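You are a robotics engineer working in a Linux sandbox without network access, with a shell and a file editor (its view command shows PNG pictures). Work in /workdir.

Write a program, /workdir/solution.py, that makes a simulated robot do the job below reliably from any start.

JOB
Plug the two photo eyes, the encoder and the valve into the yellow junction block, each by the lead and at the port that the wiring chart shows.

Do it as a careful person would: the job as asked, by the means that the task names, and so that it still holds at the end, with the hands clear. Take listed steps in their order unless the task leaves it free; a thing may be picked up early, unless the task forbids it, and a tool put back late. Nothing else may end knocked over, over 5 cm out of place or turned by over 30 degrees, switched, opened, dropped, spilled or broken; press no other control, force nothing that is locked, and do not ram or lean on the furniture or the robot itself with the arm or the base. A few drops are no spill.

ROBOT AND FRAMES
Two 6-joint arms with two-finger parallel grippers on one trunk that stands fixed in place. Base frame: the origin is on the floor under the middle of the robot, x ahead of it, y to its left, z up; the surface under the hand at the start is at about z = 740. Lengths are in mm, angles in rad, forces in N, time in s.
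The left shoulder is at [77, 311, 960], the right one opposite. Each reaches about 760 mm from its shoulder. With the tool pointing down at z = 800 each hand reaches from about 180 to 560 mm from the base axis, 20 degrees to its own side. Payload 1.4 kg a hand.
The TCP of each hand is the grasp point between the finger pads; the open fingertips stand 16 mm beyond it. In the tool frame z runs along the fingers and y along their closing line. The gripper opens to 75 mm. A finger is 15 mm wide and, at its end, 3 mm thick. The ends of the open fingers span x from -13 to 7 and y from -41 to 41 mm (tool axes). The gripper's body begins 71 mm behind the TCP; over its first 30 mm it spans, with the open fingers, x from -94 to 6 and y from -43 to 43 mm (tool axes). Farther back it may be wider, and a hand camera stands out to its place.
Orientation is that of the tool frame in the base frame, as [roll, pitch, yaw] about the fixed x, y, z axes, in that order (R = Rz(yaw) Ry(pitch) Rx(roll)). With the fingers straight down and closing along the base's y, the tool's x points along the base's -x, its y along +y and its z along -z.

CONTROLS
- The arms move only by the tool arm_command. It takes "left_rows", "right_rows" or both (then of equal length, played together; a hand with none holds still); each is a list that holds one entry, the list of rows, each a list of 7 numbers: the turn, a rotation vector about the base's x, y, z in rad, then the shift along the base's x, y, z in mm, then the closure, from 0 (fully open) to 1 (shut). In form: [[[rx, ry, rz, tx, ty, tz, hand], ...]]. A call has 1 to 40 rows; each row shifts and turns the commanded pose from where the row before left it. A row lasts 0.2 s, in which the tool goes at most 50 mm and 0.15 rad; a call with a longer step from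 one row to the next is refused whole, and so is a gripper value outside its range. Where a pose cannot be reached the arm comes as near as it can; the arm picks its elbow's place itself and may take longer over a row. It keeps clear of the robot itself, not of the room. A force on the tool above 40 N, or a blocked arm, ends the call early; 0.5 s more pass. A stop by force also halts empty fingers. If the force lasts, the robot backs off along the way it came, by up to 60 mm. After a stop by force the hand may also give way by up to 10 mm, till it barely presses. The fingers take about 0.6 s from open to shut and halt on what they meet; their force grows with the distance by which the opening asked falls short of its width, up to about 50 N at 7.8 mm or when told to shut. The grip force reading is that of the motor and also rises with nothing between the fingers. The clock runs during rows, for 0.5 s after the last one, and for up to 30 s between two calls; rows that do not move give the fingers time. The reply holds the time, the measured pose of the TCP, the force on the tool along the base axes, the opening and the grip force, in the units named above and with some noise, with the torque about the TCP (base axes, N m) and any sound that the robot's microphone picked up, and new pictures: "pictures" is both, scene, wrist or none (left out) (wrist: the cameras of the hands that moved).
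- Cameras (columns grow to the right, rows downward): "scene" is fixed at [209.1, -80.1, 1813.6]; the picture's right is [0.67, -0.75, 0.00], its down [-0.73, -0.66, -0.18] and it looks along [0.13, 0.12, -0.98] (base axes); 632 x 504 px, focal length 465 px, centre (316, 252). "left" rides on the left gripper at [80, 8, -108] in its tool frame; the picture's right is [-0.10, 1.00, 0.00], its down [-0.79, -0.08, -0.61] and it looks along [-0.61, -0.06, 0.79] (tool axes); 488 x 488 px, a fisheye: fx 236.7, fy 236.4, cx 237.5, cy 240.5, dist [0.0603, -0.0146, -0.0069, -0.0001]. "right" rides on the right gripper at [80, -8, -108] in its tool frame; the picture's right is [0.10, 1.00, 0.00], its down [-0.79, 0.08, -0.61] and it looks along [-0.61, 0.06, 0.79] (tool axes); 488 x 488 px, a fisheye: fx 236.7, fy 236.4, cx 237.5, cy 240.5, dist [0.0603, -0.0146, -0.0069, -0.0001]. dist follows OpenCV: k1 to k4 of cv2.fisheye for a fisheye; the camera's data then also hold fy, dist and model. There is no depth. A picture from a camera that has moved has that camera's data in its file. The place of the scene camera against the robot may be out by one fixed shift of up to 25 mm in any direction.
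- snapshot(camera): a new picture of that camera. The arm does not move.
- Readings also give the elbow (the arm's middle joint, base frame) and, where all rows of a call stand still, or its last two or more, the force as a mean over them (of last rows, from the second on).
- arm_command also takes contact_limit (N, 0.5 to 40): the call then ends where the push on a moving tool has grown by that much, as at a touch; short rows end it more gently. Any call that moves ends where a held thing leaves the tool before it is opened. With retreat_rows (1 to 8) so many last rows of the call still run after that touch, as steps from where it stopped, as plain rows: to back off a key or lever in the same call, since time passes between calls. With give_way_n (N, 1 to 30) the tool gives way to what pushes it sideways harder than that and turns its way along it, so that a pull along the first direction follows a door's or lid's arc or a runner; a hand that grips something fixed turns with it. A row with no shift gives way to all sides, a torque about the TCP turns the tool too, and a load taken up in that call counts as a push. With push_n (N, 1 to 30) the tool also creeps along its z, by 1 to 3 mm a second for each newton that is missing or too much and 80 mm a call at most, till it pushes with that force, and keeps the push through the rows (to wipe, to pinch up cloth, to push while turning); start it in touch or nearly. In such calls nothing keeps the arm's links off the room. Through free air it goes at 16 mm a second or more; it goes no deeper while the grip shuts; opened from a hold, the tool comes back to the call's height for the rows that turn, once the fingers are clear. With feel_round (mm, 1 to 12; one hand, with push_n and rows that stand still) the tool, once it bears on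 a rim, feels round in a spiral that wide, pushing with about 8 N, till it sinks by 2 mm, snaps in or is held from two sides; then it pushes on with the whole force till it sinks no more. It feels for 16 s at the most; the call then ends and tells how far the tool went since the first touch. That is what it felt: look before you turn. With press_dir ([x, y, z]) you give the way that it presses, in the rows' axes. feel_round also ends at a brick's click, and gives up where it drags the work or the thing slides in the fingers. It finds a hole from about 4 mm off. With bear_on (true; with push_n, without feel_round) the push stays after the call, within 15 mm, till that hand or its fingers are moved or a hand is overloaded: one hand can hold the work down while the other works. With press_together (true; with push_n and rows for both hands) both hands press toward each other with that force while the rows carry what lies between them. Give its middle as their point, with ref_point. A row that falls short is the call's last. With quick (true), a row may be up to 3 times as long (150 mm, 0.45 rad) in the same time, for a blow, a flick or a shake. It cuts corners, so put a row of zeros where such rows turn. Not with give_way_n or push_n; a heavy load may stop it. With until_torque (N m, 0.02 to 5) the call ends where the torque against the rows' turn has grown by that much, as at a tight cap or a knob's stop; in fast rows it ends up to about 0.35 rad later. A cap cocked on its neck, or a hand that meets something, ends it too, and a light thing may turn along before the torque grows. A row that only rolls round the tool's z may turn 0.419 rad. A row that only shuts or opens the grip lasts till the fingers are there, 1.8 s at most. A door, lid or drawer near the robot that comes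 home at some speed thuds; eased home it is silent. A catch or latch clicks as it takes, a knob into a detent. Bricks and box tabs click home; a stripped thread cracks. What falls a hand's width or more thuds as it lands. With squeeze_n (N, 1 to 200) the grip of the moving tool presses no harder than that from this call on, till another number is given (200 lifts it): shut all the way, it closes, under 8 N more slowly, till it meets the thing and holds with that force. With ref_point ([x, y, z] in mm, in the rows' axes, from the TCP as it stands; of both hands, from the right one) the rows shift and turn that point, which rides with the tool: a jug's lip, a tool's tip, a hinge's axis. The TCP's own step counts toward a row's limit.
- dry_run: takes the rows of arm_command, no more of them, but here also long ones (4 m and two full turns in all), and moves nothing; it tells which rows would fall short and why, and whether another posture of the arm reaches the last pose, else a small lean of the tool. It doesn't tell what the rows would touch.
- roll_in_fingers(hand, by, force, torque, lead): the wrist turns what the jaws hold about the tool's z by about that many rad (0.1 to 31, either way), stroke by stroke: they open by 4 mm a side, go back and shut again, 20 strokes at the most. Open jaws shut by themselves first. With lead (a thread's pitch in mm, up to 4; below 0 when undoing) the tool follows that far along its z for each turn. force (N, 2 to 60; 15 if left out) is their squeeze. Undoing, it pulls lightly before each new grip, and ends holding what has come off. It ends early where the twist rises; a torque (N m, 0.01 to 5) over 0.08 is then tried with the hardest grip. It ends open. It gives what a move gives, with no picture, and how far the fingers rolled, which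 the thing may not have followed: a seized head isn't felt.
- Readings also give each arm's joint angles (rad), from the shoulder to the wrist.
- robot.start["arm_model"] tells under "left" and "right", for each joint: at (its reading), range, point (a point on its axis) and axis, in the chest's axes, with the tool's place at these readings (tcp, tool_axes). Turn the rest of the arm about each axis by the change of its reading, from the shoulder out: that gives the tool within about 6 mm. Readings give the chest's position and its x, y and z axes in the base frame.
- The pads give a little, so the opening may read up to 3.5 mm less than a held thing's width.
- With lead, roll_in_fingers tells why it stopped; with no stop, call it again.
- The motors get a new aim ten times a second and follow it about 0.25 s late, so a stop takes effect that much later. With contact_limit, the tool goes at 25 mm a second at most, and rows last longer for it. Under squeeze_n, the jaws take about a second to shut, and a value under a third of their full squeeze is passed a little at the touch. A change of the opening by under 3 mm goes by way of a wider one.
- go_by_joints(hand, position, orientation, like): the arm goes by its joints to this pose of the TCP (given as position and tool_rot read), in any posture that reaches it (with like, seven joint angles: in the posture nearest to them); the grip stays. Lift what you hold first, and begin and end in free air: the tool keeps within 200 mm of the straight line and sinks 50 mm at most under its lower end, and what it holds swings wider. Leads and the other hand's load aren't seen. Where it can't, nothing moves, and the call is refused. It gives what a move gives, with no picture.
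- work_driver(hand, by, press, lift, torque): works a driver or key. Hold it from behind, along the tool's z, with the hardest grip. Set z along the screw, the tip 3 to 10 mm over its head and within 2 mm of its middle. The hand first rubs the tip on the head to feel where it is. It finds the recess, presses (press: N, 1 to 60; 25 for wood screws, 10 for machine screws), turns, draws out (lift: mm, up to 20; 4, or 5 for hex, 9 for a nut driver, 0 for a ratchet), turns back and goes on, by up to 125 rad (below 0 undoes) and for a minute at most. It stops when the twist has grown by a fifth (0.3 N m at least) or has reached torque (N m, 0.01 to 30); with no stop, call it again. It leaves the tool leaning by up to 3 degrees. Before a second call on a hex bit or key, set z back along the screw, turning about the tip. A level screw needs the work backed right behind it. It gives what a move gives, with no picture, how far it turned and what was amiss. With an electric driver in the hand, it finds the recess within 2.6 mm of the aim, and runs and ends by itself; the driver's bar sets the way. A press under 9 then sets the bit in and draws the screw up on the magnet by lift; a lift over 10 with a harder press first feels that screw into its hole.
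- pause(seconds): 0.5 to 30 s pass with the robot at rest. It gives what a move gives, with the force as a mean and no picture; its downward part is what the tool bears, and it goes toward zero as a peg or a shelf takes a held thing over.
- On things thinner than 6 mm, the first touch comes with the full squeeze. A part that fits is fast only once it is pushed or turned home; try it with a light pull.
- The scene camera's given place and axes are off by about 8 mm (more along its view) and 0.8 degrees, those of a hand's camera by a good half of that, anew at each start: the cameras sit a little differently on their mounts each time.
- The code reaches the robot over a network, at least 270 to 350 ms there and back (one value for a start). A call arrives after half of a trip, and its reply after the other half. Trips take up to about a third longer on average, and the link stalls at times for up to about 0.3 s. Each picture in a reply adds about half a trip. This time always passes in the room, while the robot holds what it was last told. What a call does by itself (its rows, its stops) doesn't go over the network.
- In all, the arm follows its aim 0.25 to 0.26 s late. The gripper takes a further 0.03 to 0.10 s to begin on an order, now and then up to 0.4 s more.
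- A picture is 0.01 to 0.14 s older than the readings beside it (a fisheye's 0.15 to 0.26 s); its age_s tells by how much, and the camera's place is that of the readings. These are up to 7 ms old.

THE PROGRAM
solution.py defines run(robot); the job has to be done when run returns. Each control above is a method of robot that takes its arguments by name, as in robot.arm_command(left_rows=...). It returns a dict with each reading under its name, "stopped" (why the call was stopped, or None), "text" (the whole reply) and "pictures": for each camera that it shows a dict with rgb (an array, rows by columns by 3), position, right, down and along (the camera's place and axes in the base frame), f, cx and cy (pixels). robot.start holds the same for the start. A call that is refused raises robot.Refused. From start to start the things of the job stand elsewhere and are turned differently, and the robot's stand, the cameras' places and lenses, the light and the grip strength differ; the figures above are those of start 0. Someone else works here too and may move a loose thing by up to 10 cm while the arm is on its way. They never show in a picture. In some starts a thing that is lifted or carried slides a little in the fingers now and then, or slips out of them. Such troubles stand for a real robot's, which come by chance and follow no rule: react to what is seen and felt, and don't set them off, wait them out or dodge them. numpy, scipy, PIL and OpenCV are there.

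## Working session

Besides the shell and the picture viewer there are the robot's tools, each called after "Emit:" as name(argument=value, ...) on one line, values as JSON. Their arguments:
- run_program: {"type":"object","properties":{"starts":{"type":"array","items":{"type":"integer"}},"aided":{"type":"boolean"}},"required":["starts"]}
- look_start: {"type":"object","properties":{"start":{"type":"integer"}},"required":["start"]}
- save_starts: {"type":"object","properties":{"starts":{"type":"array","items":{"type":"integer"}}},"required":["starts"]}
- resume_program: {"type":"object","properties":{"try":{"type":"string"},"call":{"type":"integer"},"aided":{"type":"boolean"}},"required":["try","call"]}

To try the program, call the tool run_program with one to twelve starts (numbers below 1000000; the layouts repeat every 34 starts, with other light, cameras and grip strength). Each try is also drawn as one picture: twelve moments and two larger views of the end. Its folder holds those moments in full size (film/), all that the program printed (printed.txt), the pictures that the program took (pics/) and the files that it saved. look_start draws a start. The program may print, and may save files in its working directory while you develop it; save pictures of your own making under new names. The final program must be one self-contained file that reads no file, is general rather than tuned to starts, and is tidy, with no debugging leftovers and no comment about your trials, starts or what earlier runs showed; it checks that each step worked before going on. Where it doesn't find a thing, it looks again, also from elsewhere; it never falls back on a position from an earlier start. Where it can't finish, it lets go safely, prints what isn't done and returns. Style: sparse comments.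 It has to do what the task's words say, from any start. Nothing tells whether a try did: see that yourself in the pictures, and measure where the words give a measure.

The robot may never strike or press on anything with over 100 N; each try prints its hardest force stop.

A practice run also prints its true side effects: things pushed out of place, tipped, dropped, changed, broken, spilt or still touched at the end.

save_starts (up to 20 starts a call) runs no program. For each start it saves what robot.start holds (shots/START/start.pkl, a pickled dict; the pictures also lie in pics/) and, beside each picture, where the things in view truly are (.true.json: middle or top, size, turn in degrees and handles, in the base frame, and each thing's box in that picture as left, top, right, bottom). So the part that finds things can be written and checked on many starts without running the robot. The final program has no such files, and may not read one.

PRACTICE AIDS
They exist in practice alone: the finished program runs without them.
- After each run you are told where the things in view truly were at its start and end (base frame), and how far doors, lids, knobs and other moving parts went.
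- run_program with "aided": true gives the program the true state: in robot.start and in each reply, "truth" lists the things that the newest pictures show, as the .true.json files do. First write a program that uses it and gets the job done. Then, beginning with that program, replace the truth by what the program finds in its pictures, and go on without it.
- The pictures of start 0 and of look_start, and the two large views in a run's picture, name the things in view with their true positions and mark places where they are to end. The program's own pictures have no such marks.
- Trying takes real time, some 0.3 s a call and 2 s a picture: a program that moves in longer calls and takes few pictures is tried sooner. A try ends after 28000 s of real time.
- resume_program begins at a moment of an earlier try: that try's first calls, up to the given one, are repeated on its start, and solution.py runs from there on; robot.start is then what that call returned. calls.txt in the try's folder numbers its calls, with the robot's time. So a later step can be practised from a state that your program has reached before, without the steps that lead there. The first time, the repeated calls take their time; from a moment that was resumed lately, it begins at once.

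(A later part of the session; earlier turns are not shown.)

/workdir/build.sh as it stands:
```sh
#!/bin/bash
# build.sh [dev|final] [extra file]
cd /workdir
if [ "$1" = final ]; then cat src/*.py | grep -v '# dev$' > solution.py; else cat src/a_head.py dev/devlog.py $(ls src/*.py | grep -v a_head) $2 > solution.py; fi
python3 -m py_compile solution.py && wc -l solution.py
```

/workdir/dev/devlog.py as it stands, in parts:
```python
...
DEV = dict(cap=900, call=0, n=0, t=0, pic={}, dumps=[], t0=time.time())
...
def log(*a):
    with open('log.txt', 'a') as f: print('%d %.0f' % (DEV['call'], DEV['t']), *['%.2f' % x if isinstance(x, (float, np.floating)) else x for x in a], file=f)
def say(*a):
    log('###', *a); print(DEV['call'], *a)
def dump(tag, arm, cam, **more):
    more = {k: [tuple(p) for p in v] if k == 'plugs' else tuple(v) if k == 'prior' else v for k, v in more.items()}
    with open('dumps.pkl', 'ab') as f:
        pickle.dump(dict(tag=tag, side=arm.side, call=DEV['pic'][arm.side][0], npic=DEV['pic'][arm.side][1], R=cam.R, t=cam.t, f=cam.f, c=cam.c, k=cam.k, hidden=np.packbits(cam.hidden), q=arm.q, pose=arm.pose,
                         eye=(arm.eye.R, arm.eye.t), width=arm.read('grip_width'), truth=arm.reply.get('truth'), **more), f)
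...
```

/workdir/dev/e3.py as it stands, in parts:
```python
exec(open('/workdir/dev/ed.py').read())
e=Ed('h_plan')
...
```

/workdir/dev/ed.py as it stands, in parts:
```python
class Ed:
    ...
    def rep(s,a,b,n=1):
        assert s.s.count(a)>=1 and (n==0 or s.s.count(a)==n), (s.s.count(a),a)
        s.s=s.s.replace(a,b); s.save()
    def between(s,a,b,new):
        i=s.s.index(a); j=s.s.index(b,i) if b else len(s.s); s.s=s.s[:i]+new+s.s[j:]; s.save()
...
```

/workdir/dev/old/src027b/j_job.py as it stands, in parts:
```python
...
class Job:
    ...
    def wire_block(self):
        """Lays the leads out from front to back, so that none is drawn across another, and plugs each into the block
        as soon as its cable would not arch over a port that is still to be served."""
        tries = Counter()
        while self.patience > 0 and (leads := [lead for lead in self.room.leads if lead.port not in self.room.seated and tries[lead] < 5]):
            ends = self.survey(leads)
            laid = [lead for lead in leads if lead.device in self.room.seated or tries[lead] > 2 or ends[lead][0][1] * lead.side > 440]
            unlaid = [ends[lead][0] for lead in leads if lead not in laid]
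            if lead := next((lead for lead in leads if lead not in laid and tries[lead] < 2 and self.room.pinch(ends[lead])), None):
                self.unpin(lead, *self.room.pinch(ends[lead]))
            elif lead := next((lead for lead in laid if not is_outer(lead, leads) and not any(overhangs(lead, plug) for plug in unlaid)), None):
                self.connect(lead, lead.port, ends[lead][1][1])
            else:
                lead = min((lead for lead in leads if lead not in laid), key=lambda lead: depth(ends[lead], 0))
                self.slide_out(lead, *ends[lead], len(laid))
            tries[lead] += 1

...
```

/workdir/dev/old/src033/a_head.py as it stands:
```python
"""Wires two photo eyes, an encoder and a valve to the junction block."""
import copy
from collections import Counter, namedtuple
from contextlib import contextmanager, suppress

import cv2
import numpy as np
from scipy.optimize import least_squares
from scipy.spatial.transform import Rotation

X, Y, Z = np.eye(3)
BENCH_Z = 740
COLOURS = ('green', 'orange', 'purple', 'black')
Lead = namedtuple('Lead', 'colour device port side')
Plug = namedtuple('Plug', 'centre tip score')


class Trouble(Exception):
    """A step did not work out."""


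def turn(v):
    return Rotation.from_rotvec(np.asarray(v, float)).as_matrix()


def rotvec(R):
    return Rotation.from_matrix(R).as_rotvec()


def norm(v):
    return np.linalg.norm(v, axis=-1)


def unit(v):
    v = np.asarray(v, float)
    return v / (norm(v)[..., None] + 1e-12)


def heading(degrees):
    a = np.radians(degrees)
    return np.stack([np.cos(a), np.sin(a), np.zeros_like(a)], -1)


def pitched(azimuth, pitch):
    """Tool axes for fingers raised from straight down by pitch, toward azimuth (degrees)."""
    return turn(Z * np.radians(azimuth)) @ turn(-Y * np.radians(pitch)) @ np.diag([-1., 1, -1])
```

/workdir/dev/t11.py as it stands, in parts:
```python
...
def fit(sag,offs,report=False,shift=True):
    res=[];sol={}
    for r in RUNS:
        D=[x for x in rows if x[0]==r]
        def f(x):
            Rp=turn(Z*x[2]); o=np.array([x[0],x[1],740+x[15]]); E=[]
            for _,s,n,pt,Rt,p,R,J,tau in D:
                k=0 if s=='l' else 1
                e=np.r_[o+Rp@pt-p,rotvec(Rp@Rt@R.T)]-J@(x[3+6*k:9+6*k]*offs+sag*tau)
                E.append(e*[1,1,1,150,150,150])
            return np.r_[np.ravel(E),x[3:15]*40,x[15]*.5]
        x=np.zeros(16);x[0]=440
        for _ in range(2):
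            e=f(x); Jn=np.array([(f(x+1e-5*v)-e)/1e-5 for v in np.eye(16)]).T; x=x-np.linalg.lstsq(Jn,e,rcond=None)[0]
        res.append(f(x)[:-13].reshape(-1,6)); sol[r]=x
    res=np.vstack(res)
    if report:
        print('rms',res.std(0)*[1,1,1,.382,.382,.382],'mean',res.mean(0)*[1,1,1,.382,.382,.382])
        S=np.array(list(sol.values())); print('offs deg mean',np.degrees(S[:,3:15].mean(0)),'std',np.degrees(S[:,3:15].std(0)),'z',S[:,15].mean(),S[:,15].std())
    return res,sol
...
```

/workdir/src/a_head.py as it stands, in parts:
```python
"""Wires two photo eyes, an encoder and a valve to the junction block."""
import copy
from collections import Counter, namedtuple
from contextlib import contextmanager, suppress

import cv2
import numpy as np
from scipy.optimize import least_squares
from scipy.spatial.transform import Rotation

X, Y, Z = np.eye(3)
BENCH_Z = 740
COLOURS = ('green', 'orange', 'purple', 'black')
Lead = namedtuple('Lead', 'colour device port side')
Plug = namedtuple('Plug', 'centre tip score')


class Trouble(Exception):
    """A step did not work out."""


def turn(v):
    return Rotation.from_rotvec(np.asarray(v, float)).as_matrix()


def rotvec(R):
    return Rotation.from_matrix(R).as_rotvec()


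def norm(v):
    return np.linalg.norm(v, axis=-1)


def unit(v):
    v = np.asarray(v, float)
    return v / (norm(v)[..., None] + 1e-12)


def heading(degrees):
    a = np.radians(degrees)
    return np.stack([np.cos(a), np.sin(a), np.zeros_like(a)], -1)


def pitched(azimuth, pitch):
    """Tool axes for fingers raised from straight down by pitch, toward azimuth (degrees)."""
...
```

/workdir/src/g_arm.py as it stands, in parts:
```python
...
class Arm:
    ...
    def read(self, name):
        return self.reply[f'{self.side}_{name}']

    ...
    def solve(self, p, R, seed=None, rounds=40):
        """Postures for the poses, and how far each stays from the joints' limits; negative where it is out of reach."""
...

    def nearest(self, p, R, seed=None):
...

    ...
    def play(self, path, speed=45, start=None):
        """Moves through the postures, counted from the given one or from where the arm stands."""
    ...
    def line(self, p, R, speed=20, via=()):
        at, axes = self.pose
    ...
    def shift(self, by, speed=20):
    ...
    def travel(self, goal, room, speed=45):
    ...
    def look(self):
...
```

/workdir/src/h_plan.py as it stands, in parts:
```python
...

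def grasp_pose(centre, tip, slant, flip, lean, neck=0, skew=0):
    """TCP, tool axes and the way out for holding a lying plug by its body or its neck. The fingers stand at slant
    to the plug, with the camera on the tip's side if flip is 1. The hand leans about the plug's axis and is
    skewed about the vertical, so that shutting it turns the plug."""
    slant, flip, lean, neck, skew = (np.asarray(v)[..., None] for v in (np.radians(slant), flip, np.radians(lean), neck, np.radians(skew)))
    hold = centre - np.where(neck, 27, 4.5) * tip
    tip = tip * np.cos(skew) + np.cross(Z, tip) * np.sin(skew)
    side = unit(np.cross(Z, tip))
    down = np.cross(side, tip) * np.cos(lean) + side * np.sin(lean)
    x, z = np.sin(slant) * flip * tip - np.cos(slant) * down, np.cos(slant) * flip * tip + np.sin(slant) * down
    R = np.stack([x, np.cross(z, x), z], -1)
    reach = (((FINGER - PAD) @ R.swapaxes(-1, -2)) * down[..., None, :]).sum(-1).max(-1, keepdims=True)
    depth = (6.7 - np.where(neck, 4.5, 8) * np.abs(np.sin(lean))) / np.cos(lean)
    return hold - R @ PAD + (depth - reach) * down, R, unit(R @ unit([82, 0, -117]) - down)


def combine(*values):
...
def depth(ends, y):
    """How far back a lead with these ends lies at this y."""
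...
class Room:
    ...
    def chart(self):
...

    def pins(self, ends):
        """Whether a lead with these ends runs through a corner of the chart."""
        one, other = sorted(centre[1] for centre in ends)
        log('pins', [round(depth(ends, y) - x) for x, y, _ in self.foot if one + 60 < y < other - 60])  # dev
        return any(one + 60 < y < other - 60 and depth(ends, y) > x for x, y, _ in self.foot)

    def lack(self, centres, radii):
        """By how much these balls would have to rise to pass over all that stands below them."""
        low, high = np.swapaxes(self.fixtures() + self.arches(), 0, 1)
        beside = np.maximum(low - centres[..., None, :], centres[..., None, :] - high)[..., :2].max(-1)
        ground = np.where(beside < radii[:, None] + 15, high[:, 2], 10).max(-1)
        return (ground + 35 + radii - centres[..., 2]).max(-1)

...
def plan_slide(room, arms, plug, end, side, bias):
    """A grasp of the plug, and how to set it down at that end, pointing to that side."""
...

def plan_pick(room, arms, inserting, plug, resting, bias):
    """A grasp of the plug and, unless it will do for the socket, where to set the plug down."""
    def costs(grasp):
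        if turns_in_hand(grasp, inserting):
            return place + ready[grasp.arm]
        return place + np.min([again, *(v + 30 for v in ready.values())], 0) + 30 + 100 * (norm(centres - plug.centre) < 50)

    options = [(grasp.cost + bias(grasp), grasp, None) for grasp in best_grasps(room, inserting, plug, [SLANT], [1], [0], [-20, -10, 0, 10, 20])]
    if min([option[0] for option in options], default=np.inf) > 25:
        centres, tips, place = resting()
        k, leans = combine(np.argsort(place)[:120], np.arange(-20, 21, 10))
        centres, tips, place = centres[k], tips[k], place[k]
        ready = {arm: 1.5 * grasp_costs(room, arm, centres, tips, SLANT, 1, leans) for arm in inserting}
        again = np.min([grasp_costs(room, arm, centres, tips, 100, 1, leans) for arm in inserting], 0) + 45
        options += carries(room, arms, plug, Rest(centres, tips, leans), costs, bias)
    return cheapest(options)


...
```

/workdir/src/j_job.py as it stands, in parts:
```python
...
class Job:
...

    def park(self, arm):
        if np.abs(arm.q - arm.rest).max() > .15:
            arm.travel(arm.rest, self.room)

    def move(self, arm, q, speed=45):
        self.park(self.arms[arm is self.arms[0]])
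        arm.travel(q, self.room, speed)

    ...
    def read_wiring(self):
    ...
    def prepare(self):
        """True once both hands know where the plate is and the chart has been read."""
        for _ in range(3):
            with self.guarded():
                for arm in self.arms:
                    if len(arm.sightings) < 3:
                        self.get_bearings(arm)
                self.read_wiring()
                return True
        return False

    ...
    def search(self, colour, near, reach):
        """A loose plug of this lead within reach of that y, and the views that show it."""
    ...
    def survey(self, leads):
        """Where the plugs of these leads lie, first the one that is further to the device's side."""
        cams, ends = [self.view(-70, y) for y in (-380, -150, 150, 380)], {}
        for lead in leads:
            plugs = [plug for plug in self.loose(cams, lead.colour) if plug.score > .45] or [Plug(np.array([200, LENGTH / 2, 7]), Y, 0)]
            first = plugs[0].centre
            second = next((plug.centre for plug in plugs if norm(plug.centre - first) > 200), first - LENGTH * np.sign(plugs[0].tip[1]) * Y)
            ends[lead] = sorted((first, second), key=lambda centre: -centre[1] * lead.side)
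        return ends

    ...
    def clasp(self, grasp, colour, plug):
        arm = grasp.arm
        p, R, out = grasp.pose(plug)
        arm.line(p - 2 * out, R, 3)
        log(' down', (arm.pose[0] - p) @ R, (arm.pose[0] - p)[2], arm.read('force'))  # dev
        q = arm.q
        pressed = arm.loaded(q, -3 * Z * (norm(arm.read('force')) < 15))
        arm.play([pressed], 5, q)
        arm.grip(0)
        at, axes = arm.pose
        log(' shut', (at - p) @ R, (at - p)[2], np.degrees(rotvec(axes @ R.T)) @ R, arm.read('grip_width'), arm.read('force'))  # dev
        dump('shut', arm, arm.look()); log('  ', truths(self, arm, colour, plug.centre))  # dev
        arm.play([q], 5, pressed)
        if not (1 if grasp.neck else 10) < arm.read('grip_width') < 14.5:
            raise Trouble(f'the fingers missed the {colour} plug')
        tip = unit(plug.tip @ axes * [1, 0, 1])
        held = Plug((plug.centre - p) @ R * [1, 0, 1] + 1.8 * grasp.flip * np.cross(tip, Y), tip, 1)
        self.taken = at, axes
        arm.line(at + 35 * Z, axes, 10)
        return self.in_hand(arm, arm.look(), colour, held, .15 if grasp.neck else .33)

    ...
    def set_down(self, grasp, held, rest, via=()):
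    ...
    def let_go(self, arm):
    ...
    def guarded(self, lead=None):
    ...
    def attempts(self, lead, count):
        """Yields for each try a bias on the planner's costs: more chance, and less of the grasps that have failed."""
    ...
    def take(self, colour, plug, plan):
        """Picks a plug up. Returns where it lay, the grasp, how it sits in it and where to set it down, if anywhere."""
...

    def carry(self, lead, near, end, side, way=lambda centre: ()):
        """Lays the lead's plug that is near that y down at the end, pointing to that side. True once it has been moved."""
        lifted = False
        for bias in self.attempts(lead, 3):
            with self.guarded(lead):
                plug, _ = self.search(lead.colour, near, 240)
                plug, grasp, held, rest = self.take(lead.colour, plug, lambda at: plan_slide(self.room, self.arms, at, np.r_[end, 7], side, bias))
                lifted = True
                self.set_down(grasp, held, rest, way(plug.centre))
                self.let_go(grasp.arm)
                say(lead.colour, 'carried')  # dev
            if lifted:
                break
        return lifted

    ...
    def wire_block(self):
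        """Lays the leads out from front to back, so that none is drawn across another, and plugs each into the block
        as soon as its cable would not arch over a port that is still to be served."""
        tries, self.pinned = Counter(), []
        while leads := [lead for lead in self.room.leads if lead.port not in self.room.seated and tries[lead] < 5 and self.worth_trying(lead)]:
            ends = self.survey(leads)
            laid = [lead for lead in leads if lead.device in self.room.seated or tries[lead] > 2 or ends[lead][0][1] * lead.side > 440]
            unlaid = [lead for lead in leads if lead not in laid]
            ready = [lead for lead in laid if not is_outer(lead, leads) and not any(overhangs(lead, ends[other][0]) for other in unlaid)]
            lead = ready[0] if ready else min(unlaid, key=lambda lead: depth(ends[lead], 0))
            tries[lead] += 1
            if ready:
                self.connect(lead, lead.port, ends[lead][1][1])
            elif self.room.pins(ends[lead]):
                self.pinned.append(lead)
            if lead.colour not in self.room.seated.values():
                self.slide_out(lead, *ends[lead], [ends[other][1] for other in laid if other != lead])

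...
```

```bash
cd /workdir; mkdir -p dev/old/src034 && cp src/* dev/old/src034/; cat dev/ed.py; cat > /tmp/e1.py <<'EOF'
exec(open('dev/ed.py').read())
h=Ed('h_plan')
h.between("    def pins(self, ends):", "    def lack(", '''    def catch(self, ends):
        """The corner of the chart through which a lead with these ends runs, if any."""
        one, other = sorted(centre[1] for centre in ends)
        log('pins', [round(depth(ends, y) - x) for x, y, _ in self.foot if one + 60 < y < other - 60])  # dev
        for at, far in (self.foot, self.foot[::-1]):
            if one + 60 < at[1] < other - 60 and depth(ends, at[1]) > at[0]:
                out = unit(at - far)
                return Corner(at, out, np.cross(out, Z) * np.sign(out[1]))
        return None

''')
h.rep('''def grasp_pose(''', '''class Corner(namedtuple('Corner', 'at out back')):
    """An end of the chart's foot, with the ways along the foot to it and into the chart."""

    def pose(self, grasp, angle, length):
        """How to hold the plug of a cable that is bent forward round this corner."""
        way = self.out * np.cos(np.radians(angle)) - self.back * np.sin(np.radians(angle))
        centre = self.at + length * way
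        plug = Plug(centre + np.interp(centre[0], (65, 155), (95, 45)) * Z, way, 1)
        return grasp._replace(lean=grasp.lean * (1 - angle / 90)).pose(plug)[:2]


def grasp_pose(''')
h.rep('''def plan_pick(''', '''def plan_prop(room, arm, corner):
    """The pose in which a hand, lying on its side, holds the chart back and leaves room before that corner."""
    inset, azimuth, pitch = combine(np.arange(145, 210, 15), np.arange(15, 45, 5), [65, 70, 75])
    R = np.array([pitched(*angles) for angles in zip(-arm.sign * azimuth, pitch)]) @ turn(Z * arm.sign * np.pi / 2)
    p = corner.at - inset[:, None] * corner.out + 12 * corner.back + 32 * Z - 16 * R[..., 2]
    cost = inset + azimuth + 2000 * np.maximum(.03 - arm.solve(p + 10 * corner.back, R)[1], 0)
    k = cost.argmin()
    log('prop', inset[k], azimuth[k], pitch[k], cost[k])  # dev
    if cost[k] > 1000:
        raise Trouble('the chart is out of reach')
    return p[k], R[k]


def plan_pick(''')
j=Ed('j_job')
j.rep('''        """True once both hands know where the plate is and the chart has been read."""''','''        """True once both hands know where the plate is, the chart has been read and the leads have been looked over."""''')
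j.rep('''                self.read_wiring()
                return True''','''                self.read_wiring()
                self.free_leads()
                return True''')
j.rep("if plug.score > .45] or [Plug","if plug.score > (.45 if lead.colour == 'black' else .38)] or [Plug")
j.rep('''        arm.line(p - 2 * out, R, 3)
''','''        for _ in range(2):
            arm.line(p - 2 * out, R, 3)
            if (arm.pose[0] - p)[2] < 5 or norm(arm.read('force')) > 10:
                break
''')
j.rep('''    def carry(self, lead''','''    def tug(self, grasp, corner, length):
        """Pulls a caught cable out round the chart's corner while the other hand props the chart. True if it came free."""
        puller, holder = grasp.arm, self.other(grasp.arm)
        p, R = plan_prop(self.room, holder, corner)
        puller.play([puller.nearest(*corner.pose(grasp, angle, length - 30), puller.q) for angle in (15, 35, 55)], 20)
        holder.width, asked = 2, puller.q
        holder.travel(holder.nearest(p - 60 * R[:, 2] + 25 * Z, R, holder.solve(p, R)[0]), self.room)
        try:
            holder.line(p - 15 * R[:, 2], R, 10)
            holder.line(p, R, 5)
            dump('brace', holder, holder.look()); log('brace', holder.pose[0] - p, chart_truth(self, holder))  # dev
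            for more in range(-30, 251, 20):
                at, axes = corner.pose(grasp, 85, length + more)
                q = puller.nearest(at, axes, asked)
                puller.play([q], 8, asked)
                asked, lag = q, norm(puller.pose[0] - at)
                holder.line(p, R, 8)
                dump('brace', puller, puller.look()); log('pull', more, puller.pose[0] - at, puller.read('force'), holder.pose[0] - p, holder.read('force'), puller.read('grip_width'), chart_truth(self, puller))  # dev
                if lag > 85 or more > 100 and lag < 15:
                    break
            return lag < 15
        finally:
            if not puller.reply['stopped']:
                puller.play([puller.q], 10, asked)
            holder.shift(60 * unit(Z - R[:, 2]))
            self.park(holder)

    def unpin(self, lead, corner, inner):
        """Frees a lead by the plug that lies beyond the chart's corner, and lays it down before the chart. True if it is free."""
        side, length = int(np.sign(corner.out[1])), norm(inner - corner.at)
        end = corner.at + length * corner.out - 30 * corner.back + 7 * Z
        free = None
        for bias in self.attempts(lead, 5):
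            with self.guarded(lead):
                plug, _ = self.search(lead.colour, inner[1], 240)
                _, grasp, held, rest = self.take(lead.colour, plug, lambda at: plan_slide(self.room, self.arms[::side][:1], at, end, side, bias))
                free = self.tug(grasp, corner, length)
                self.set_down(grasp, held, rest)
                self.let_go(grasp.arm)
                say(lead.colour, 'free', free)  # dev
            if free is not None:
                break
        return free

    def free_leads(self):
        for lead, ends in self.survey(self.room.leads).items():
            if corner := self.room.catch(ends):
                if not self.unpin(lead, corner, max(ends, key=lambda centre: centre @ corner.out)):
                    self.pinned.append(lead)
                foot = self.room.foot
                self.read_wiring()
                log('chart moved', self.room.foot - foot, chart_truth(self, self.arms[0]), chart_truth(self, self.arms[1]))  # dev

    def carry(self, lead''')
j.rep('''    def park(self, arm):''','''    def other(self, arm):
        return self.arms[arm is self.arms[0]]

    def park(self, arm):''')
j.rep("self.park(self.arms[arm is self.arms[0]])","self.park(self.other(arm))")
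j.rep("        tries, self.pinned = Counter(), []\n","        tries = Counter()\n")
j.rep('''            elif self.room.pins(ends[lead]):
                self.pinned.append(lead)
''','')
EOF
python3 /tmp/e1.py
cat >> dev/devlog.py <<'EOF'
def chart_truth(job, arm):
    return [(np.round((np.array(t['centre']) - job.fit[:3]) @ turn(Z * job.fit[3]))[:2], t['yaw'], t['tilt']) for t in arm.reply.get('truth') or [] if 'chart' in t['name']]


EOF
cat > dev/x_prep.py <<'EOF'


def run(robot):
    job = Job(robot); DEV['job'] = job
    say(job.prepare(), job.pinned)
    job.survey(job.room.leads)
EOF
./build.sh dev dev/x_prep.py; diff <(cat dev/old/src034/*) <(cat src/*) | head -150
```

```text
class Ed:
    def __init__(s,name): s.p='/workdir/src/'+name+'.py'; s.s=open(s.p).read()
    def rep(s,a,b,n=1):
        assert s.s.count(a)>=1 and (n==0 or s.s.count(a)==n), (s.s.count(a),a)
        s.s=s.s.replace(a,b); s.save()
    def between(s,a,b,new):
        i=s.s.index(a); j=s.s.index(b,i) if b else len(s.s); s.s=s.s[:i]+new+s.s[j:]; s.save()
    def save(s): open(s.p,'w').write(s.s)
1767 solution.py
881a882,892
> class Corner(namedtuple('Corner', 'at out back')):
>     """An end of the chart's foot, with the ways along the foot to it and into the chart."""
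> 
>     def pose(self, grasp, angle, length):
>         """How to hold the plug of a cable that is bent forward round this corner."""
>         way = self.out * np.cos(np.radians(angle)) - self.back * np.sin(np.radians(angle))
>         centre = self.at + length * way
>         plug = Plug(centre + np.interp(centre[0], (65, 155), (95, 45)) * Z, way, 1)
>         return grasp._replace(lean=grasp.lean * (1 - angle / 90)).pose(plug)[:2]
> 
> 
943,944c954,955
<     def pins(self, ends):
<         """Whether a lead with these ends runs through a corner of the chart."""
---
>     def catch(self, ends):
>         """The corner of the chart through which a lead with these ends runs, if any."""
947c958,962
<         return any(one + 60 < y < other - 60 and depth(ends, y) > x for x, y, _ in self.foot)
---
>         for at, far in (self.foot, self.foot[::-1]):
>             if one + 60 < at[1] < other - 60 and depth(ends, at[1]) > at[0]:
>                 out = unit(at - far)
>                 return Corner(at, out, np.cross(out, Z) * np.sign(out[1]))
>         return None
1088a1104,1116
> def plan_prop(room, arm, corner):
>     """The pose in which a hand, lying on its side, holds the chart back and leaves room before that corner."""
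>     inset, azimuth, pitch = combine(np.arange(145, 210, 15), np.arange(15, 45, 5), [65, 70, 75])
>     R = np.array([pitched(*angles) for angles in zip(-arm.sign * azimuth, pitch)]) @ turn(Z * arm.sign * np.pi / 2)
>     p = corner.at - inset[:, None] * corner.out + 12 * corner.back + 32 * Z - 16 * R[..., 2]
>     cost = inset + azimuth + 2000 * np.maximum(.03 - arm.solve(p + 10 * corner.back, R)[1], 0)
>     k = cost.argmin()
>     log('prop', inset[k], azimuth[k], pitch[k], cost[k])  # dev
>     if cost[k] > 1000:
>         raise Trouble('the chart is out of reach')
>     return p[k], R[k]
> 
> 
1130a1159,1161
>     def other(self, arm):
>         return self.arms[arm is self.arms[0]]
> 
1136c1167
<         self.park(self.arms[arm is self.arms[0]])
---
>         self.park(self.other(arm))
1199c1230
<         """True once both hands know where the plate is and the chart has been read."""
---
>         """True once both hands know where the plate is, the chart has been read and the leads have been looked over."""
1205a1237
>                 self.free_leads()
1249c1281
<             plugs = [plug for plug in self.loose(cams, lead.colour) if plug.score > .45] or [Plug(np.array([200, LENGTH / 2, 7]), Y, 0)]
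---
>             plugs = [plug for plug in self.loose(cams, lead.colour) if plug.score > (.45 if lead.colour == 'black' else .38)] or [Plug(np.array([200, LENGTH / 2, 7]), Y, 0)]
1300c1332,1335
<         arm.line(p - 2 * out, R, 3)
---
>         for _ in range(2):
>             arm.line(p - 2 * out, R, 3)
>             if (arm.pose[0] - p)[2] < 5 or norm(arm.read('force')) > 10:
>                 break
1487a1523,1575
>     def tug(self, grasp, corner, length):
>         """Pulls a caught cable out round the chart's corner while the other hand props the chart. True if it came free."""
>         puller, holder = grasp.arm, self.other(grasp.arm)
>         p, R = plan_prop(self.room, holder, corner)
>         puller.play([puller.nearest(*corner.pose(grasp, angle, length - 30), puller.q) for angle in (15, 35, 55)], 20)
>         holder.width, asked = 2, puller.q
>         holder.travel(holder.nearest(p - 60 * R[:, 2] + 25 * Z, R, holder.solve(p, R)[0]), self.room)
>         try:
>             holder.line(p - 15 * R[:, 2], R, 10)
>             holder.line(p, R, 5)
>             dump('brace', holder, holder.look()); log('brace', holder.pose[0] - p, chart_truth(self, holder))  # dev
>             for more in range(-30, 251, 20):
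>                 at, axes = corner.pose(grasp, 85, length + more)
>                 q = puller.nearest(at, axes, asked)
>                 puller.play([q], 8, asked)
>                 asked, lag = q, norm(puller.pose[0] - at)
>                 holder.line(p, R, 8)
>                 dump('brace', puller, puller.look()); log('pull', more, puller.pose[0] - at, puller.read('force'), holder.pose[0] - p, holder.read('force'), puller.read('grip_width'), chart_truth(self, puller))  # dev
>                 if lag > 85 or more > 100 and lag < 15:
>                     break
>             return lag < 15
>         finally:
>             if not puller.reply['stopped']:
>                 puller.play([puller.q], 10, asked)
>             holder.shift(60 * unit(Z - R[:, 2]))
>             self.park(holder)
> 
>     def unpin(self, lead, corner, inner):
>         """Frees a lead by the plug that lies beyond the chart's corner, and lays it down before the chart. True if it is free."""
>         side, length = int(np.sign(corner.out[1])), norm(inner - corner.at)
>         end = corner.at + length * corner.out - 30 * corner.back + 7 * Z
>         free = None
>         for bias in self.attempts(lead, 5):
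>             with self.guarded(lead):
>                 plug, _ = self.search(lead.colour, inner[1], 240)
>                 _, grasp, held, rest = self.take(lead.colour, plug, lambda at: plan_slide(self.room, self.arms[::side][:1], at, end, side, bias))
>                 free = self.tug(grasp, corner, length)
>                 self.set_down(grasp, held, rest)
>                 self.let_go(grasp.arm)
>                 say(lead.colour, 'free', free)  # dev
>             if free is not None:
>                 break
>         return free
> 
>     def free_leads(self):
>         for lead, ends in self.survey(self.room.leads).items():
>             if corner := self.room.catch(ends):
>                 if not self.unpin(lead, corner, max(ends, key=lambda centre: centre @ corner.out)):
>                     self.pinned.append(lead)
>                 foot = self.room.foot
>                 self.read_wiring()
>                 log('chart moved', self.room.foot - foot, chart_truth(self, self.arms[0]), chart_truth(self, self.arms[1]))  # dev
> 
1537c1625
<         tries, self.pinned = Counter(), []
---
>         tries = Counter()
1547,1548d1634
<             elif self.room.pins(ends[lead]):
<                 self.pinned.append(lead)
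```

Emit:
run_program(starts=[12,23,26,46,57,60], aided=true)

```text
start 12: the program ran to its end; ended at 376 s after 182 calls; force stops 1, the hardest at 51 N; side effects: none; picture: runs/036_start12/film.png
truly, at the start (base frame, mm): orange lead middle [508.0, 46.0, 743.0]; orange plug middle [486.0, 305.0, 747.0], turned -176.0 degrees; orange plug middle [529.0, -213.0, 747.0], turned 5.0 degrees; green lead middle [438.0, -57.0, 743.0]; green plug middle [437.0, 202.0, 747.0], turned 180.0 degrees; green plug middle [440.0, -317.0, 747.0], turned 180.0 degrees; purple lead middle [604.0, -55.0, 744.0]; purple plug middle [566.0, 200.0, 746.0], turned 6.0 degrees; purple plug middle [633.0, -311.0, 746.0], turned 176.0 degrees; black lead middle [499.0, -123.0, 743.0]; black plug middle [472.0, 135.0, 747.0], turned -175.0 degrees; black plug middle [527.0, -382.0, 747.0], turned -174.0 degrees
truly, at the end (base frame, mm): orange lead middle [527.0, 47.0, 745.0]; orange plug middle [508.0, 306.0, 747.0], turned -177.0 degrees; orange plug middle [578.0, -207.0, 747.0], turned -162.0 degrees; green lead middle [437.0, -57.0, 743.0]; green plug middle [437.0, 202.0, 747.0], turned 180.0 degrees; green plug middle [440.0, -317.0, 747.0], turned 4.0 degrees; purple lead middle [575.0, -136.0, 758.0]; purple plug middle [566.0, 81.0, 747.0], turned 169.0 degrees; purple plug middle [554.0, -305.0, 747.0], turned 173.0 degrees; black lead middle [499.0, -123.0, 743.0]; black plug middle [472.0, 135.0, 747.0], turned -175.0 degrees; black plug middle [527.0, -382.0, 747.0], turned -174.0 degrees
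Setback: the right arm stopped in row 20 (right hand): the force on the tool passed its limit at 51 N
171 purple free True
173 True []

start 23: the program ran to its end; ended at 223 s after 95 calls; force stops 0; side effects: none; picture: runs/036_start23/film.png
truly, at the start (base frame, mm): orange lead middle [588.0, 110.0, 743.0]; orange plug middle [557.0, 366.0, 747.0], turned 4.0 degrees; orange plug middle [627.0, -146.0, 747.0], turned 8.0 degrees; green lead middle [540.0, -11.0, 743.0]; green plug middle [533.0, 249.0, 747.0], turned -179.0 degrees; green plug middle [547.0, -270.0, 747.0], turned -179.0 degrees; purple lead middle [724.0, 31.0, 746.0]; purple plug middle [778.0, 281.0, 746.0], turned -6.0 degrees; purple plug middle [668.0, -222.0, 747.0], turned 169.0 degrees; black lead middle [579.0, 30.0, 744.0]; black plug middle [587.0, 288.0, 747.0], turned 180.0 degrees; black plug middle [597.0, -228.0, 746.0], turned 7.0 degrees
truly, at the end (base frame, mm): orange lead middle [588.0, 110.0, 743.0]; orange plug middle [557.0, 366.0, 747.0], turned 4.0 degrees; orange plug middle [627.0, -146.0, 747.0], turned 8.0 degrees; green lead middle [540.0, -11.0, 743.0]; green plug middle [533.0, 249.0, 747.0], turned -179.0 degrees; green plug middle [547.0, -270.0, 747.0], turned -179.0 degrees; purple lead middle [673.0, 50.0, 749.0]; purple plug middle [675.0, 285.0, 746.0], turned -173.0 degrees; purple plug middle [668.0, -193.0, 747.0], turned -163.0 degrees; black lead middle [579.0, 30.0, 744.0]; black plug middle [587.0, 288.0, 747.0], turned 180.0 degrees; black plug middle [597.0, -228.0, 746.0], turned 7.0 degrees
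83 purple free True
86 True []

start 26: the program ran to its end; ended at 247 s after 110 calls; force stops 0; side effects: none; picture: runs/036_start26/film.png
truly, at the start (base frame, mm): orange lead middle [567.0, 88.0, 743.0]; orange plug middle [567.0, 348.0, 747.0], turned 180.0 degrees; orange plug middle [567.0, -171.0, 747.0], turned 0.0 degrees; green lead middle [537.0, 24.0, 743.0]; green plug middle [544.0, 283.0, 747.0], turned 178.0 degrees; green plug middle [531.0, -236.0, 747.0], turned 178.0 degrees; purple lead middle [701.0, -60.0, 744.0]; purple plug middle [659.0, 196.0, 747.0], turned -171.0 degrees; purple plug middle [743.0, -315.0, 747.0], turned -170.0 degrees; black lead middle [594.0, 13.0, 743.0]; black plug middle [597.0, 273.0, 747.0], turned 178.0 degrees; black plug middle [591.0, -247.0, 747.0], turned 179.0 degrees
truly, at the end (base frame, mm): orange lead middle [574.0, 88.0, 743.0]; orange plug middle [567.0, 348.0, 747.0], turned 179.0 degrees; orange plug middle [595.0, -171.0, 747.0], turned -177.0 degrees; green lead middle [539.0, 24.0, 743.0]; green plug middle [544.0, 283.0, 747.0], turned 178.0 degrees; green plug middle [539.0, -236.0, 747.0], turned 180.0 degrees; purple lead middle [641.0, -136.0, 752.0]; purple plug middle [668.0, 85.0, 747.0], turned -11.0 degrees; purple plug middle [659.0, -317.0, 747.0], turned -9.0 degrees; black lead middle [601.0, 13.0, 743.0]; black plug middle [597.0, 273.0, 747.0], turned 17.0 degrees; black plug middle [598.0, -246.0, 747.0], turned 170.0 degrees
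99 purple free True
101 True []

start 46: the program ran to its end; ended at 401 s after 202 calls; force stops 1, the hardest at 56 N; side effects: none; picture: runs/036_start46/film.png
truly, at the start (base frame, mm): orange lead middle [508.0, 46.0, 743.0]; orange plug middle [486.0, 305.0, 747.0], turned -176.0 degrees; orange plug middle [529.0, -213.0, 747.0], turned 5.0 degrees; green lead middle [438.0, -57.0, 743.0]; green plug middle [437.0, 202.0, 747.0], turned 180.0 degrees; green plug middle [440.0, -317.0, 747.0], turned 180.0 degrees; purple lead middle [604.0, -55.0, 744.0]; purple plug middle [566.0, 200.0, 746.0], turned 6.0 degrees; purple plug middle [633.0, -311.0, 746.0], turned 176.0 degrees; black lead middle [499.0, -123.0, 743.0]; black plug middle [472.0, 135.0, 747.0], turned -175.0 degrees; black plug middle [527.0, -382.0, 747.0], turned -174.0 degrees
truly, at the end (base frame, mm): orange lead middle [516.0, 48.0, 743.0]; orange plug middle [487.0, 305.0, 747.0], turned -176.0 degrees; orange plug middle [588.0, -201.0, 747.0], turned -161.0 degrees; green lead middle [436.0, -57.0, 743.0]; green plug middle [437.0, 202.0, 747.0], turned -180.0 degrees; green plug middle [440.0, -317.0, 747.0], turned -179.0 degrees; purple lead middle [549.0, -105.0, 758.0]; purple plug middle [538.0, 112.0, 747.0], turned -26.0 degrees; purple plug middle [548.0, -310.0, 747.0], turned -169.0 degrees; black lead middle [499.0, -123.0, 743.0]; black plug middle [472.0, 135.0, 747.0], turned 16.0 degrees; black plug middle [527.0, -382.0, 747.0], turned -174.0 degrees
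Setback: the right arm stopped in row 20 (right hand): the force on the tool passed its limit at 56 N
191 purple free False
193 True [Lead(colour='purple', device='encoder', port='F', side=-1.0)]

start 57: the program ran to its end; ended at 231 s after 96 calls; force stops 0; side effects: none; picture: runs/036_start57/film.png
truly, at the start (base frame, mm): orange lead middle [588.0, 110.0, 743.0]; orange plug middle [557.0, 366.0, 747.0], turned 4.0 degrees; orange plug middle [627.0, -146.0, 747.0], turned 8.0 degrees; green lead middle [540.0, -11.0, 743.0]; green plug middle [533.0, 249.0, 747.0], turned -179.0 degrees; green plug middle [547.0, -270.0, 747.0], turned -179.0 degrees; purple lead middle [724.0, 31.0, 746.0]; purple plug middle [778.0, 281.0, 746.0], turned -6.0 degrees; purple plug middle [668.0, -222.0, 747.0], turned 169.0 degrees; black lead middle [579.0, 30.0, 744.0]; black plug middle [587.0, 288.0, 747.0], turned 180.0 degrees; black plug middle [597.0, -228.0, 746.0], turned 7.0 degrees
truly, at the end (base frame, mm): orange lead middle [588.0, 110.0, 743.0]; orange plug middle [557.0, 366.0, 747.0], turned 4.0 degrees; orange plug middle [627.0, -146.0, 747.0], turned 8.0 degrees; green lead middle [540.0, -11.0, 743.0]; green plug middle [533.0, 249.0, 747.0], turned -179.0 degrees; green plug middle [547.0, -270.0, 747.0], turned -179.0 degrees; purple lead middle [675.0, 111.0, 743.0]; purple plug middle [645.0, 328.0, 748.0], turned -149.0 degrees; purple plug middle [656.0, -127.0, 747.0], turned -162.0 degrees; black lead middle [579.0, 30.0, 744.0]; black plug middle [587.0, 288.0, 747.0], turned 180.0 degrees; black plug middle [597.0, -228.0, 746.0], turned 7.0 degrees
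84 purple free True
87 True []

start 60: the program ran to its end; ended at 238 s after 108 calls; force stops 0; side effects: none; picture: runs/036_start60/film.png
truly, at the start (base frame, mm): orange lead middle [567.0, 88.0, 743.0]; orange plug middle [567.0, 348.0, 747.0], turned 180.0 degrees; orange plug middle [567.0, -171.0, 747.0], turned 0.0 degrees; green lead middle [537.0, 24.0, 743.0]; green plug middle [544.0, 283.0, 747.0], turned 178.0 degrees; green plug middle [531.0, -236.0, 747.0], turned 178.0 degrees; purple lead middle [701.0, -60.0, 744.0]; purple plug middle [659.0, 196.0, 747.0], turned -171.0 degrees; purple plug middle [743.0, -315.0, 747.0], turned -170.0 degrees; black lead middle [594.0, 13.0, 743.0]; black plug middle [597.0, 273.0, 747.0], turned 178.0 degrees; black plug middle [591.0, -247.0, 747.0], turned 179.0 degrees
truly, at the end (base frame, mm): orange lead middle [562.0, 88.0, 743.0]; orange plug middle [567.0, 348.0, 747.0], turned 179.0 degrees; orange plug middle [546.0, -171.0, 747.0], turned -3.0 degrees; green lead middle [539.0, 23.0, 743.0]; green plug middle [544.0, 283.0, 747.0], turned 177.0 degrees; green plug middle [538.0, -237.0, 747.0], turned 177.0 degrees; purple lead middle [638.0, -95.0, 750.0]; purple plug middle [649.0, 125.0, 747.0], turned 153.0 degrees; purple plug middle [651.0, -319.0, 747.0], turned 1.0 degrees; black lead middle [596.0, 12.0, 743.0]; black plug middle [597.0, 271.0, 747.0], turned 176.0 degrees; black plug middle [592.0, -248.0, 747.0], turned 171.0 degrees
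97 purple free True
99 True []
```

```bash
cd /workdir; for s in 12 46; do echo == $s; grep -E 'plan|prop|brace|pull|###|!!|text|moved|tail' runs/036_start$s/log.txt | cut -c1-210; done
```

```text
== 12
30 93 plan 17.35 right [75.  -1.  15.   0.   0.  15.5] [ 210.85 -258.13  -95.      0.  ]
47 126 prop 145 15 65 160.00
53 140 brace [-0.07  1.54 -0.31] [(array([384.,  72.]), -98.0, 0)]
56 147 pull -30 [  1.61 -22.2   -1.93] [0.3, -0.3, 0.2] [-0.02  0.66 -0.29] [-4.0, 3.3, 2.1] 12.40 [(array([385.,  72.]), -99.0, 0)]
59 151 pull -10 [  3.32 -23.49  -3.81] [2.6, -0.8, -1.9] [-0.12  0.36  0.54] [-2.4, 2.9, 1.6] 12.40 [(array([390.,  61.]), -106.0, 0)]
62 155 pull 10 [ 12.83 -27.75  -4.24] [5.9, 0.4, -3.2] [-1.21 -0.92  0.55] [-5.2, -0.6, 3.0] 12.40 [(array([387.,  56.]), -107.0, 0)]
65 159 pull 30 [ 24.89 -31.84  -5.98] [9.4, 0.8, -5.1] [-2.07 -2.22 -0.31] [-13.2, 1.3, 6.9] 12.40 [(array([386.,  53.]), -107.0, 0)]
68 163 pull 50 [ 31.04 -36.45  -7.61] [12.3, -1.4, -6.6] [-2.02 -3.83  0.08] [-16.7, 0.1, 7.1] 12.40 [(array([385.,  49.]), -107.0, 0)]
71 167 pull 70 [ 30.54 -39.54  -9.77] [10.8, -0.1, -6.1] [-1.23 -4.42 -0.47] [-20.5, 0.2, 9.2] 12.30 [(array([385.,  47.]), -107.0, 0)]
74 171 pull 90 [ 31.3  -40.99  -9.6 ] [12.3, -0.1, -6.9] [-0.59 -4.07 -0.61] [-18.8, -1.5, 10.0] 12.10 [(array([386.,  46.]), -107.0, 0)]
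77 175 pull 110 [ 29.46 -42.8   -9.43] [12.1, 1.0, -7.3] [-0.35 -2.63 -0.87] [-21.9, 0.0, 9.7] 11.90 [(array([385.,  47.]), -107.0, 0)]
80 178 pull 130 [ -5.24 -33.05  -3.13] [0.5, -0.4, -1.7] [ 7.91 15.32  1.05] [1.5, -1.9, -0.3] 12.00 [(array([390.,  52.]), -106.0, 0)]
83 183 pull 150 [ -6.94 -34.46  -1.71] [1.0, 0.3, 0.3] [-0.41  1.83 -1.54] [-1.1, 1.1, 0.7] 12.00 [(array([390.,  52.]), -106.0, 0)]
86 187 pull 170 [ -8.84 -36.7   -2.32] [2.1, 0.7, -0.5] [ 0.19  0.15 -0.19] [-0.6, -0.4, -0.1] 11.90 [(array([390.,  52.]), -106.0, 0)]
89 191 pull 190 [-11.83 -40.51  -2.31] [0.1, -0.2, -0.5] [-1.07  0.38 -0.59] [1.2, -0.8, -1.0] 11.90 [(array([390.,  52.]), -106.0, 0)]
90 192   !! right hand out of reach, approached as far as the arm can: row 2 (row 2: the arm would meet the robot's body; short by 5.0 mm and 0.017 rad)
92 195 pull 210 [  0.83 -42.85  -0.8 ] [0.7, 0.4, -0.6] [ 0.64 -0.38  2.1 ] [-1.4, 1.2, 0.4] 11.90 [(array([390.,  52.]), -106.0, 0)]
93 196   !! right hand out of reach, approached as far as the arm can: row 1 (row 1: the arm would meet the robot's body; short by 3.0 mm and 0.017 rad)
95 198 pull 230 [ 20.8  -43.97  -0.8 ] [0.2, -0.8, -1.3] [ 1.02 -0.98  0.61] [-1.8, 0.8, 0.2] 11.90 [(array([390.,  52.]), -106.0, 0)]
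96 200   !! right hand out of reach, approached as far as the arm can: row 1 (row 1: the arm would meet the robot's body; short by 4.0 mm and 0.017 rad)
98 202 pull 250 [ 40.77 -45.08  -0.8 ] [1.0, 0.4, -0.3] [-0.62  0.16 -0.43] [0.0, -0.2, 1.4] 11.90 [(array([390.,  52.]), -106.0, 0)]
99 207   tail: stopped in row 20 (right hand): the force on the tool passed its limit at 51 N (the readings are from after the stop); the commanded pose is now the measured one
99 207 ### the right arm stopped in row 20 (right hand): the force on the tool passed its limit at 51 N
115 240 plan 13.76 right [75.   1.   0.   0.   0.   0.5] [ 210.85 -258.13  -95.      0.  ]
132 276 prop 145 15 65 160.00
138 293 brace [0.53 0.17 0.72] [(array([393.,  55.]), -105.0, 0)]
141 301 pull -30 [-3.35 -1.44  3.93] [1.8, 0.3, 0.2] [-0.97  0.73 -2.32] [0.4, -0.6, -0.5] 12.90 [(array([393.,  55.]), -105.0, 0)]
144 305 pull -10 [-0.86 -1.62 -0.4 ] [-1.9, -0.2, -0.3] [-1.26  0.02 -1.5 ] [-0.7, 0.9, 0.3] 12.90 [(array([393.,  55.]), -105.0, 0)]
147 309 pull 10 [-0.38 -1.15 -2.88] [1.8, -0.2, -0.9] [-0.45  0.2  -0.53] [-1.1, 0.5, -0.8] 12.90 [(array([393.,  55.]), -105.0, 0)]
150 312 pull 30 [-0.01 -1.49 -0.58] [2.3, -0.3, -0.3] [ 0.28 -0.44  1.12] [-2.7, 1.5, 1.9] 12.90 [(array([393.,  55.]), -105.0, 0)]
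153 316 pull 50 [-0.57 -1.44 -1.09] [1.8, 0.4, 0.0] [ 0.49 -0.46  1.6 ] [0.4, -0.6, 0.1] 12.90 [(array([393.,  55.]), -105.0, 0)]
156 320 pull 70 [ 0.47 -1.26 -1.32] [2.4, -0.1, -0.7] [-0.1   0.75  0.3 ] [0.7, -0.7, 0.3] 12.90 [(array([393.,  55.]), -105.0, 0)]
159 324 pull 90 [-0.04 -0.82 -1.25] [0.5, 0.5, -0.7] [ 0.16  0.38 -0.06] [-1.4, 1.4, 1.3] 12.90 [(array([393.,  55.]), -105.0, 0)]
162 328 pull 110 [ 0.38 -0.59 -1.26] [1.4, 0.2, 0.3] [-0.26 -1.19  0.17] [-1.9, 1.6, 1.0] 12.90 [(array([393.,  55.]), -105.0, 0)]
171 347 ### purple free True
173 352 chart moved [[-17.31   5.09   0.  ]
173 352 ### True []
== 46
29 92 plan 17.35 right [75.  -1.  15.   0.   0.  15.5] [ 210.63 -258.94  -95.      0.  ]
46 126 prop 145 15 65 160.00
52 140 brace [-0.1   0.28  0.72] [(array([382.,  73.]), -98.0, 0)]
55 148 pull -30 [  1.44 -22.96  -1.41] [1.4, -1.4, -0.8] [0.17 0.09 0.36] [-3.6, 1.5, 2.6] 12.40 [(array([383.,  71.]), -100.0, 0)]
58 152 pull -10 [  2.73 -22.81  -2.17] [4.1, -0.4, -1.6] [0.19 0.47 0.35] [-1.2, -0.7, 1.8] 12.40 [(array([388.,  60.]), -107.0, 0)]
61 156 pull 10 [ 11.1  -26.89  -4.25] [4.8, 0.5, -3.3] [-1.75 -0.83  0.3 ] [-5.2, -0.1, 3.0] 12.40 [(array([386.,  57.]), -107.0, 0)]
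64 160 pull 30 [ 21.19 -31.65  -5.67] [9.7, 0.9, -5.7] [-2.49 -2.57  0.26] [-13.6, 1.6, 6.8] 12.30 [(array([384.,  53.]), -108.0, 0)]
67 164 pull 50 [ 26.19 -35.01  -8.42] [11.2, -0.9, -5.5] [-2.31 -3.53 -0.06] [-17.4, 1.8, 8.3] 12.30 [(array([384.,  50.]), -108.0, 0)]
70 168 pull 70 [ 26.79 -37.76  -8.91] [10.6, 0.5, -5.7] [-0.97 -4.15 -0.01] [-18.2, 0.3, 8.6] 12.30 [(array([385.,  48.]), -108.0, 0)]
73 172 pull 90 [ 27.08 -39.62  -9.25] [10.0, 0.7, -5.6] [-0.68 -3.46 -0.29] [-19.3, -0.8, 7.5] 12.10 [(array([384.,  48.]), -108.0, 0)]
76 176 pull 110 [ 32.99 -43.16  -7.39] [14.7, 0.5, -6.5] [-0.31 -2.54 -0.24] [-19.4, -3.0, 9.1] 12.10 [(array([384.,  48.]), -108.0, 0)]
79 180 pull 130 [ -6.23 -32.21  -1.1 ] [0.9, 0.2, -0.2] [ 7.22 13.18  0.26] [-4.1, 0.9, 1.8] 12.10 [(array([390.,  54.]), -106.0, 0)]
82 184 pull 150 [ -7.73 -34.42  -0.9 ] [0.9, -0.6, -0.6] [ 0.6   3.81 -2.82] [-1.0, 0.7, 0.3] 12.10 [(array([390.,  54.]), -106.0, 0)]
85 188 pull 170 [ -9.12 -36.68  -0.98] [1.2, -0.2, -0.5] [-0.15  0.04 -0.76] [3.0, -1.5, -2.4] 12.10 [(array([390.,  54.]), -106.0, 0)]
88 192 pull 190 [-12.33 -39.93  -1.95] [0.6, -0.7, -0.3] [-0.86 -1.03 -0.02] [1.3, -1.2, 0.4] 12.10 [(array([390.,  54.]), -106.0, 0)]
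89 194   !! right hand out of reach, approached as far as the arm can: row 2 (row 2: the arm would meet the robot's body; short by 7.0 mm and 0.017 rad)
91 196 pull 210 [  4.22 -42.52  -1.73] [0.9, 0.6, -0.3] [ 0.81 -0.42  0.65] [-0.5, 0.7, -0.7] 12.10 [(array([390.,  54.]), -106.0, 0)]
92 198   !! right hand out of reach, approached as far as the arm can: row 1 (row 1: the arm would meet the robot's body; short by 5.0 mm and 0.017 rad)
94 200 pull 230 [ 24.22 -43.53  -1.7 ] [0.6, -0.5, -0.9] [-0.2   0.67  0.84] [-1.2, 0.7, 1.3] 12.10 [(array([390.,  54.]), -106.0, 0)]
95 201   !! right hand out of reach, approached as far as the arm can: row 1 (row 1: the arm would meet the robot's body; short by 4.0 mm and 0.017 rad)
97 204 pull 250 [ 44.17 -44.53  -1.73] [0.6, -1.1, -1.0] [0.52 0.26 0.47] [-1.0, 1.2, 0.4] 12.10 [(array([390.,  54.]), -106.0, 0)]
98 209   tail: stopped in row 20 (right hand): the force on the tool passed its limit at 56 N (the readings are from after the stop); the commanded pose is now the measured one
98 209 ### the right arm stopped in row 20 (right hand): the force on the tool passed its limit at 56 N
114 242 plan 24.69 right [115.    -1.     5.     0.     0.    22.56] [ 210.63 -258.94  -95.      0.  ]
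131 274 prop 145 15 65 160.00
137 290 brace [-0.11 -0.6   1.71] [(array([390.,  54.]), -106.0, 0)]
140 298 pull -30 [ -7.4  -17.89  -1.27] [-1.8, -0.5, 0.0] [ 0.08  0.1  -2.19] [-2.4, 1.3, 1.1] 11.80 [(array([390.,  54.]), -106.0, 0)]
143 302 pull -10 [ -6.19 -17.94  -1.04] [-0.6, 0.3, -0.1] [-0.23  0.1  -1.54] [-0.8, 0.9, 1.1] 11.80 [(array([390.,  54.]), -106.0, 0)]
146 306 pull 10 [ -6.31 -18.08  -3.01] [2.0, 0.4, -0.9] [-0.33  0.8  -1.43] [0.3, -1.0, -0.3] 11.80 [(array([390.,  54.]), -106.0, 0)]
149 310 pull 30 [ -5.64 -18.92  -3.88] [1.5, -0.1, -0.3] [ 0.04  0.25 -0.26] [0.2, -1.7, -1.0] 11.80 [(array([390.,  54.]), -106.0, 0)]
152 314 pull 50 [ -4.7  -18.97  -2.29] [-0.3, -0.2, -0.5] [-0.28 -1.01  0.27] [0.1, -1.9, -0.9] 11.80 [(array([390.,  54.]), -106.0, 0)]
155 317 pull 70 [ -3.18 -18.64  -1.82] [-1.8, 0.3, 0.1] [0.72 0.16 0.95] [-1.7, 0.9, 1.2] 11.80 [(array([390.,  54.]), -106.0, 0)]
158 321 pull 90 [ -2.89 -18.2   -2.54] [0.1, 0.5, -0.1] [ 0.26 -0.5   1.89] [-0.1, 0.1, 0.3] 11.80 [(array([390.,  54.]), -106.0, 0)]
161 325 pull 110 [ -2.89 -17.37  -2.03] [0.9, 0.0, -0.8] [-0.02 -0.2   0.12] [-0.3, -0.5, 0.6] 11.80 [(array([390.,  54.]), -106.0, 0)]
164 329 pull 130 [ -0.06 -16.84  -2.33] [0.5, -0.1, -0.6] [0.23 0.06 0.06] [-0.1, -0.6, 1.0] 11.80 [(array([390.,  54.]), -106.0, 0)]
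167 333 pull 150 [ -1.48 -16.99  -2.79] [0.3, -0.4, -1.0] [-0.34  0.92 -1.45] [1.9, -0.6, 0.4] 11.80 [(array([390.,  54.]), -106.0, 0)]
170 337 pull 170 [ -1.94 -18.99  -2.5 ] [0.5, 0.1, -0.7] [ 0.17  0.01 -0.26] [-0.7, 0.0, 0.1] 11.80 [(array([390.,  54.]), -106.0, 0)]
173 341 pull 190 [ -1.82 -20.6   -2.05] [0.0, 0.3, -0.9] [-0.05  0.24 -0.07] [1.6, -1.1, 0.8] 11.80 [(array([390.,  54.]), -106.0, 0)]
176 345 pull 210 [ -2.14 -23.18  -1.85] [0.5, 0.9, -0.6] [-0.2  -0.81  0.51] [-1.1, 0.8, 0.1] 11.80 [(array([390.,  54.]), -106.0, 0)]
179 349 pull 230 [ -2.53 -24.57  -1.32] [0.8, 0.4, -1.1] [ 0.29 -0.31  1.11] [0.3, 0.5, -0.3] 11.70 [(array([390.,  54.]), -106.0, 0)]
182 353 pull 250 [ -3.78 -27.28  -1.06] [0.2, -0.1, -0.5] [-0.32  0.2  -0.06] [0.5, -0.6, -0.6] 11.70 [(array([390.,  54.]), -106.0, 0)]
191 373 ### purple free False
193 377 chart moved [[-23.22   3.11   0.  ]
193 377 ### True [Lead(colour='purple', device='encoder', port='F', side=-1.0)]
```

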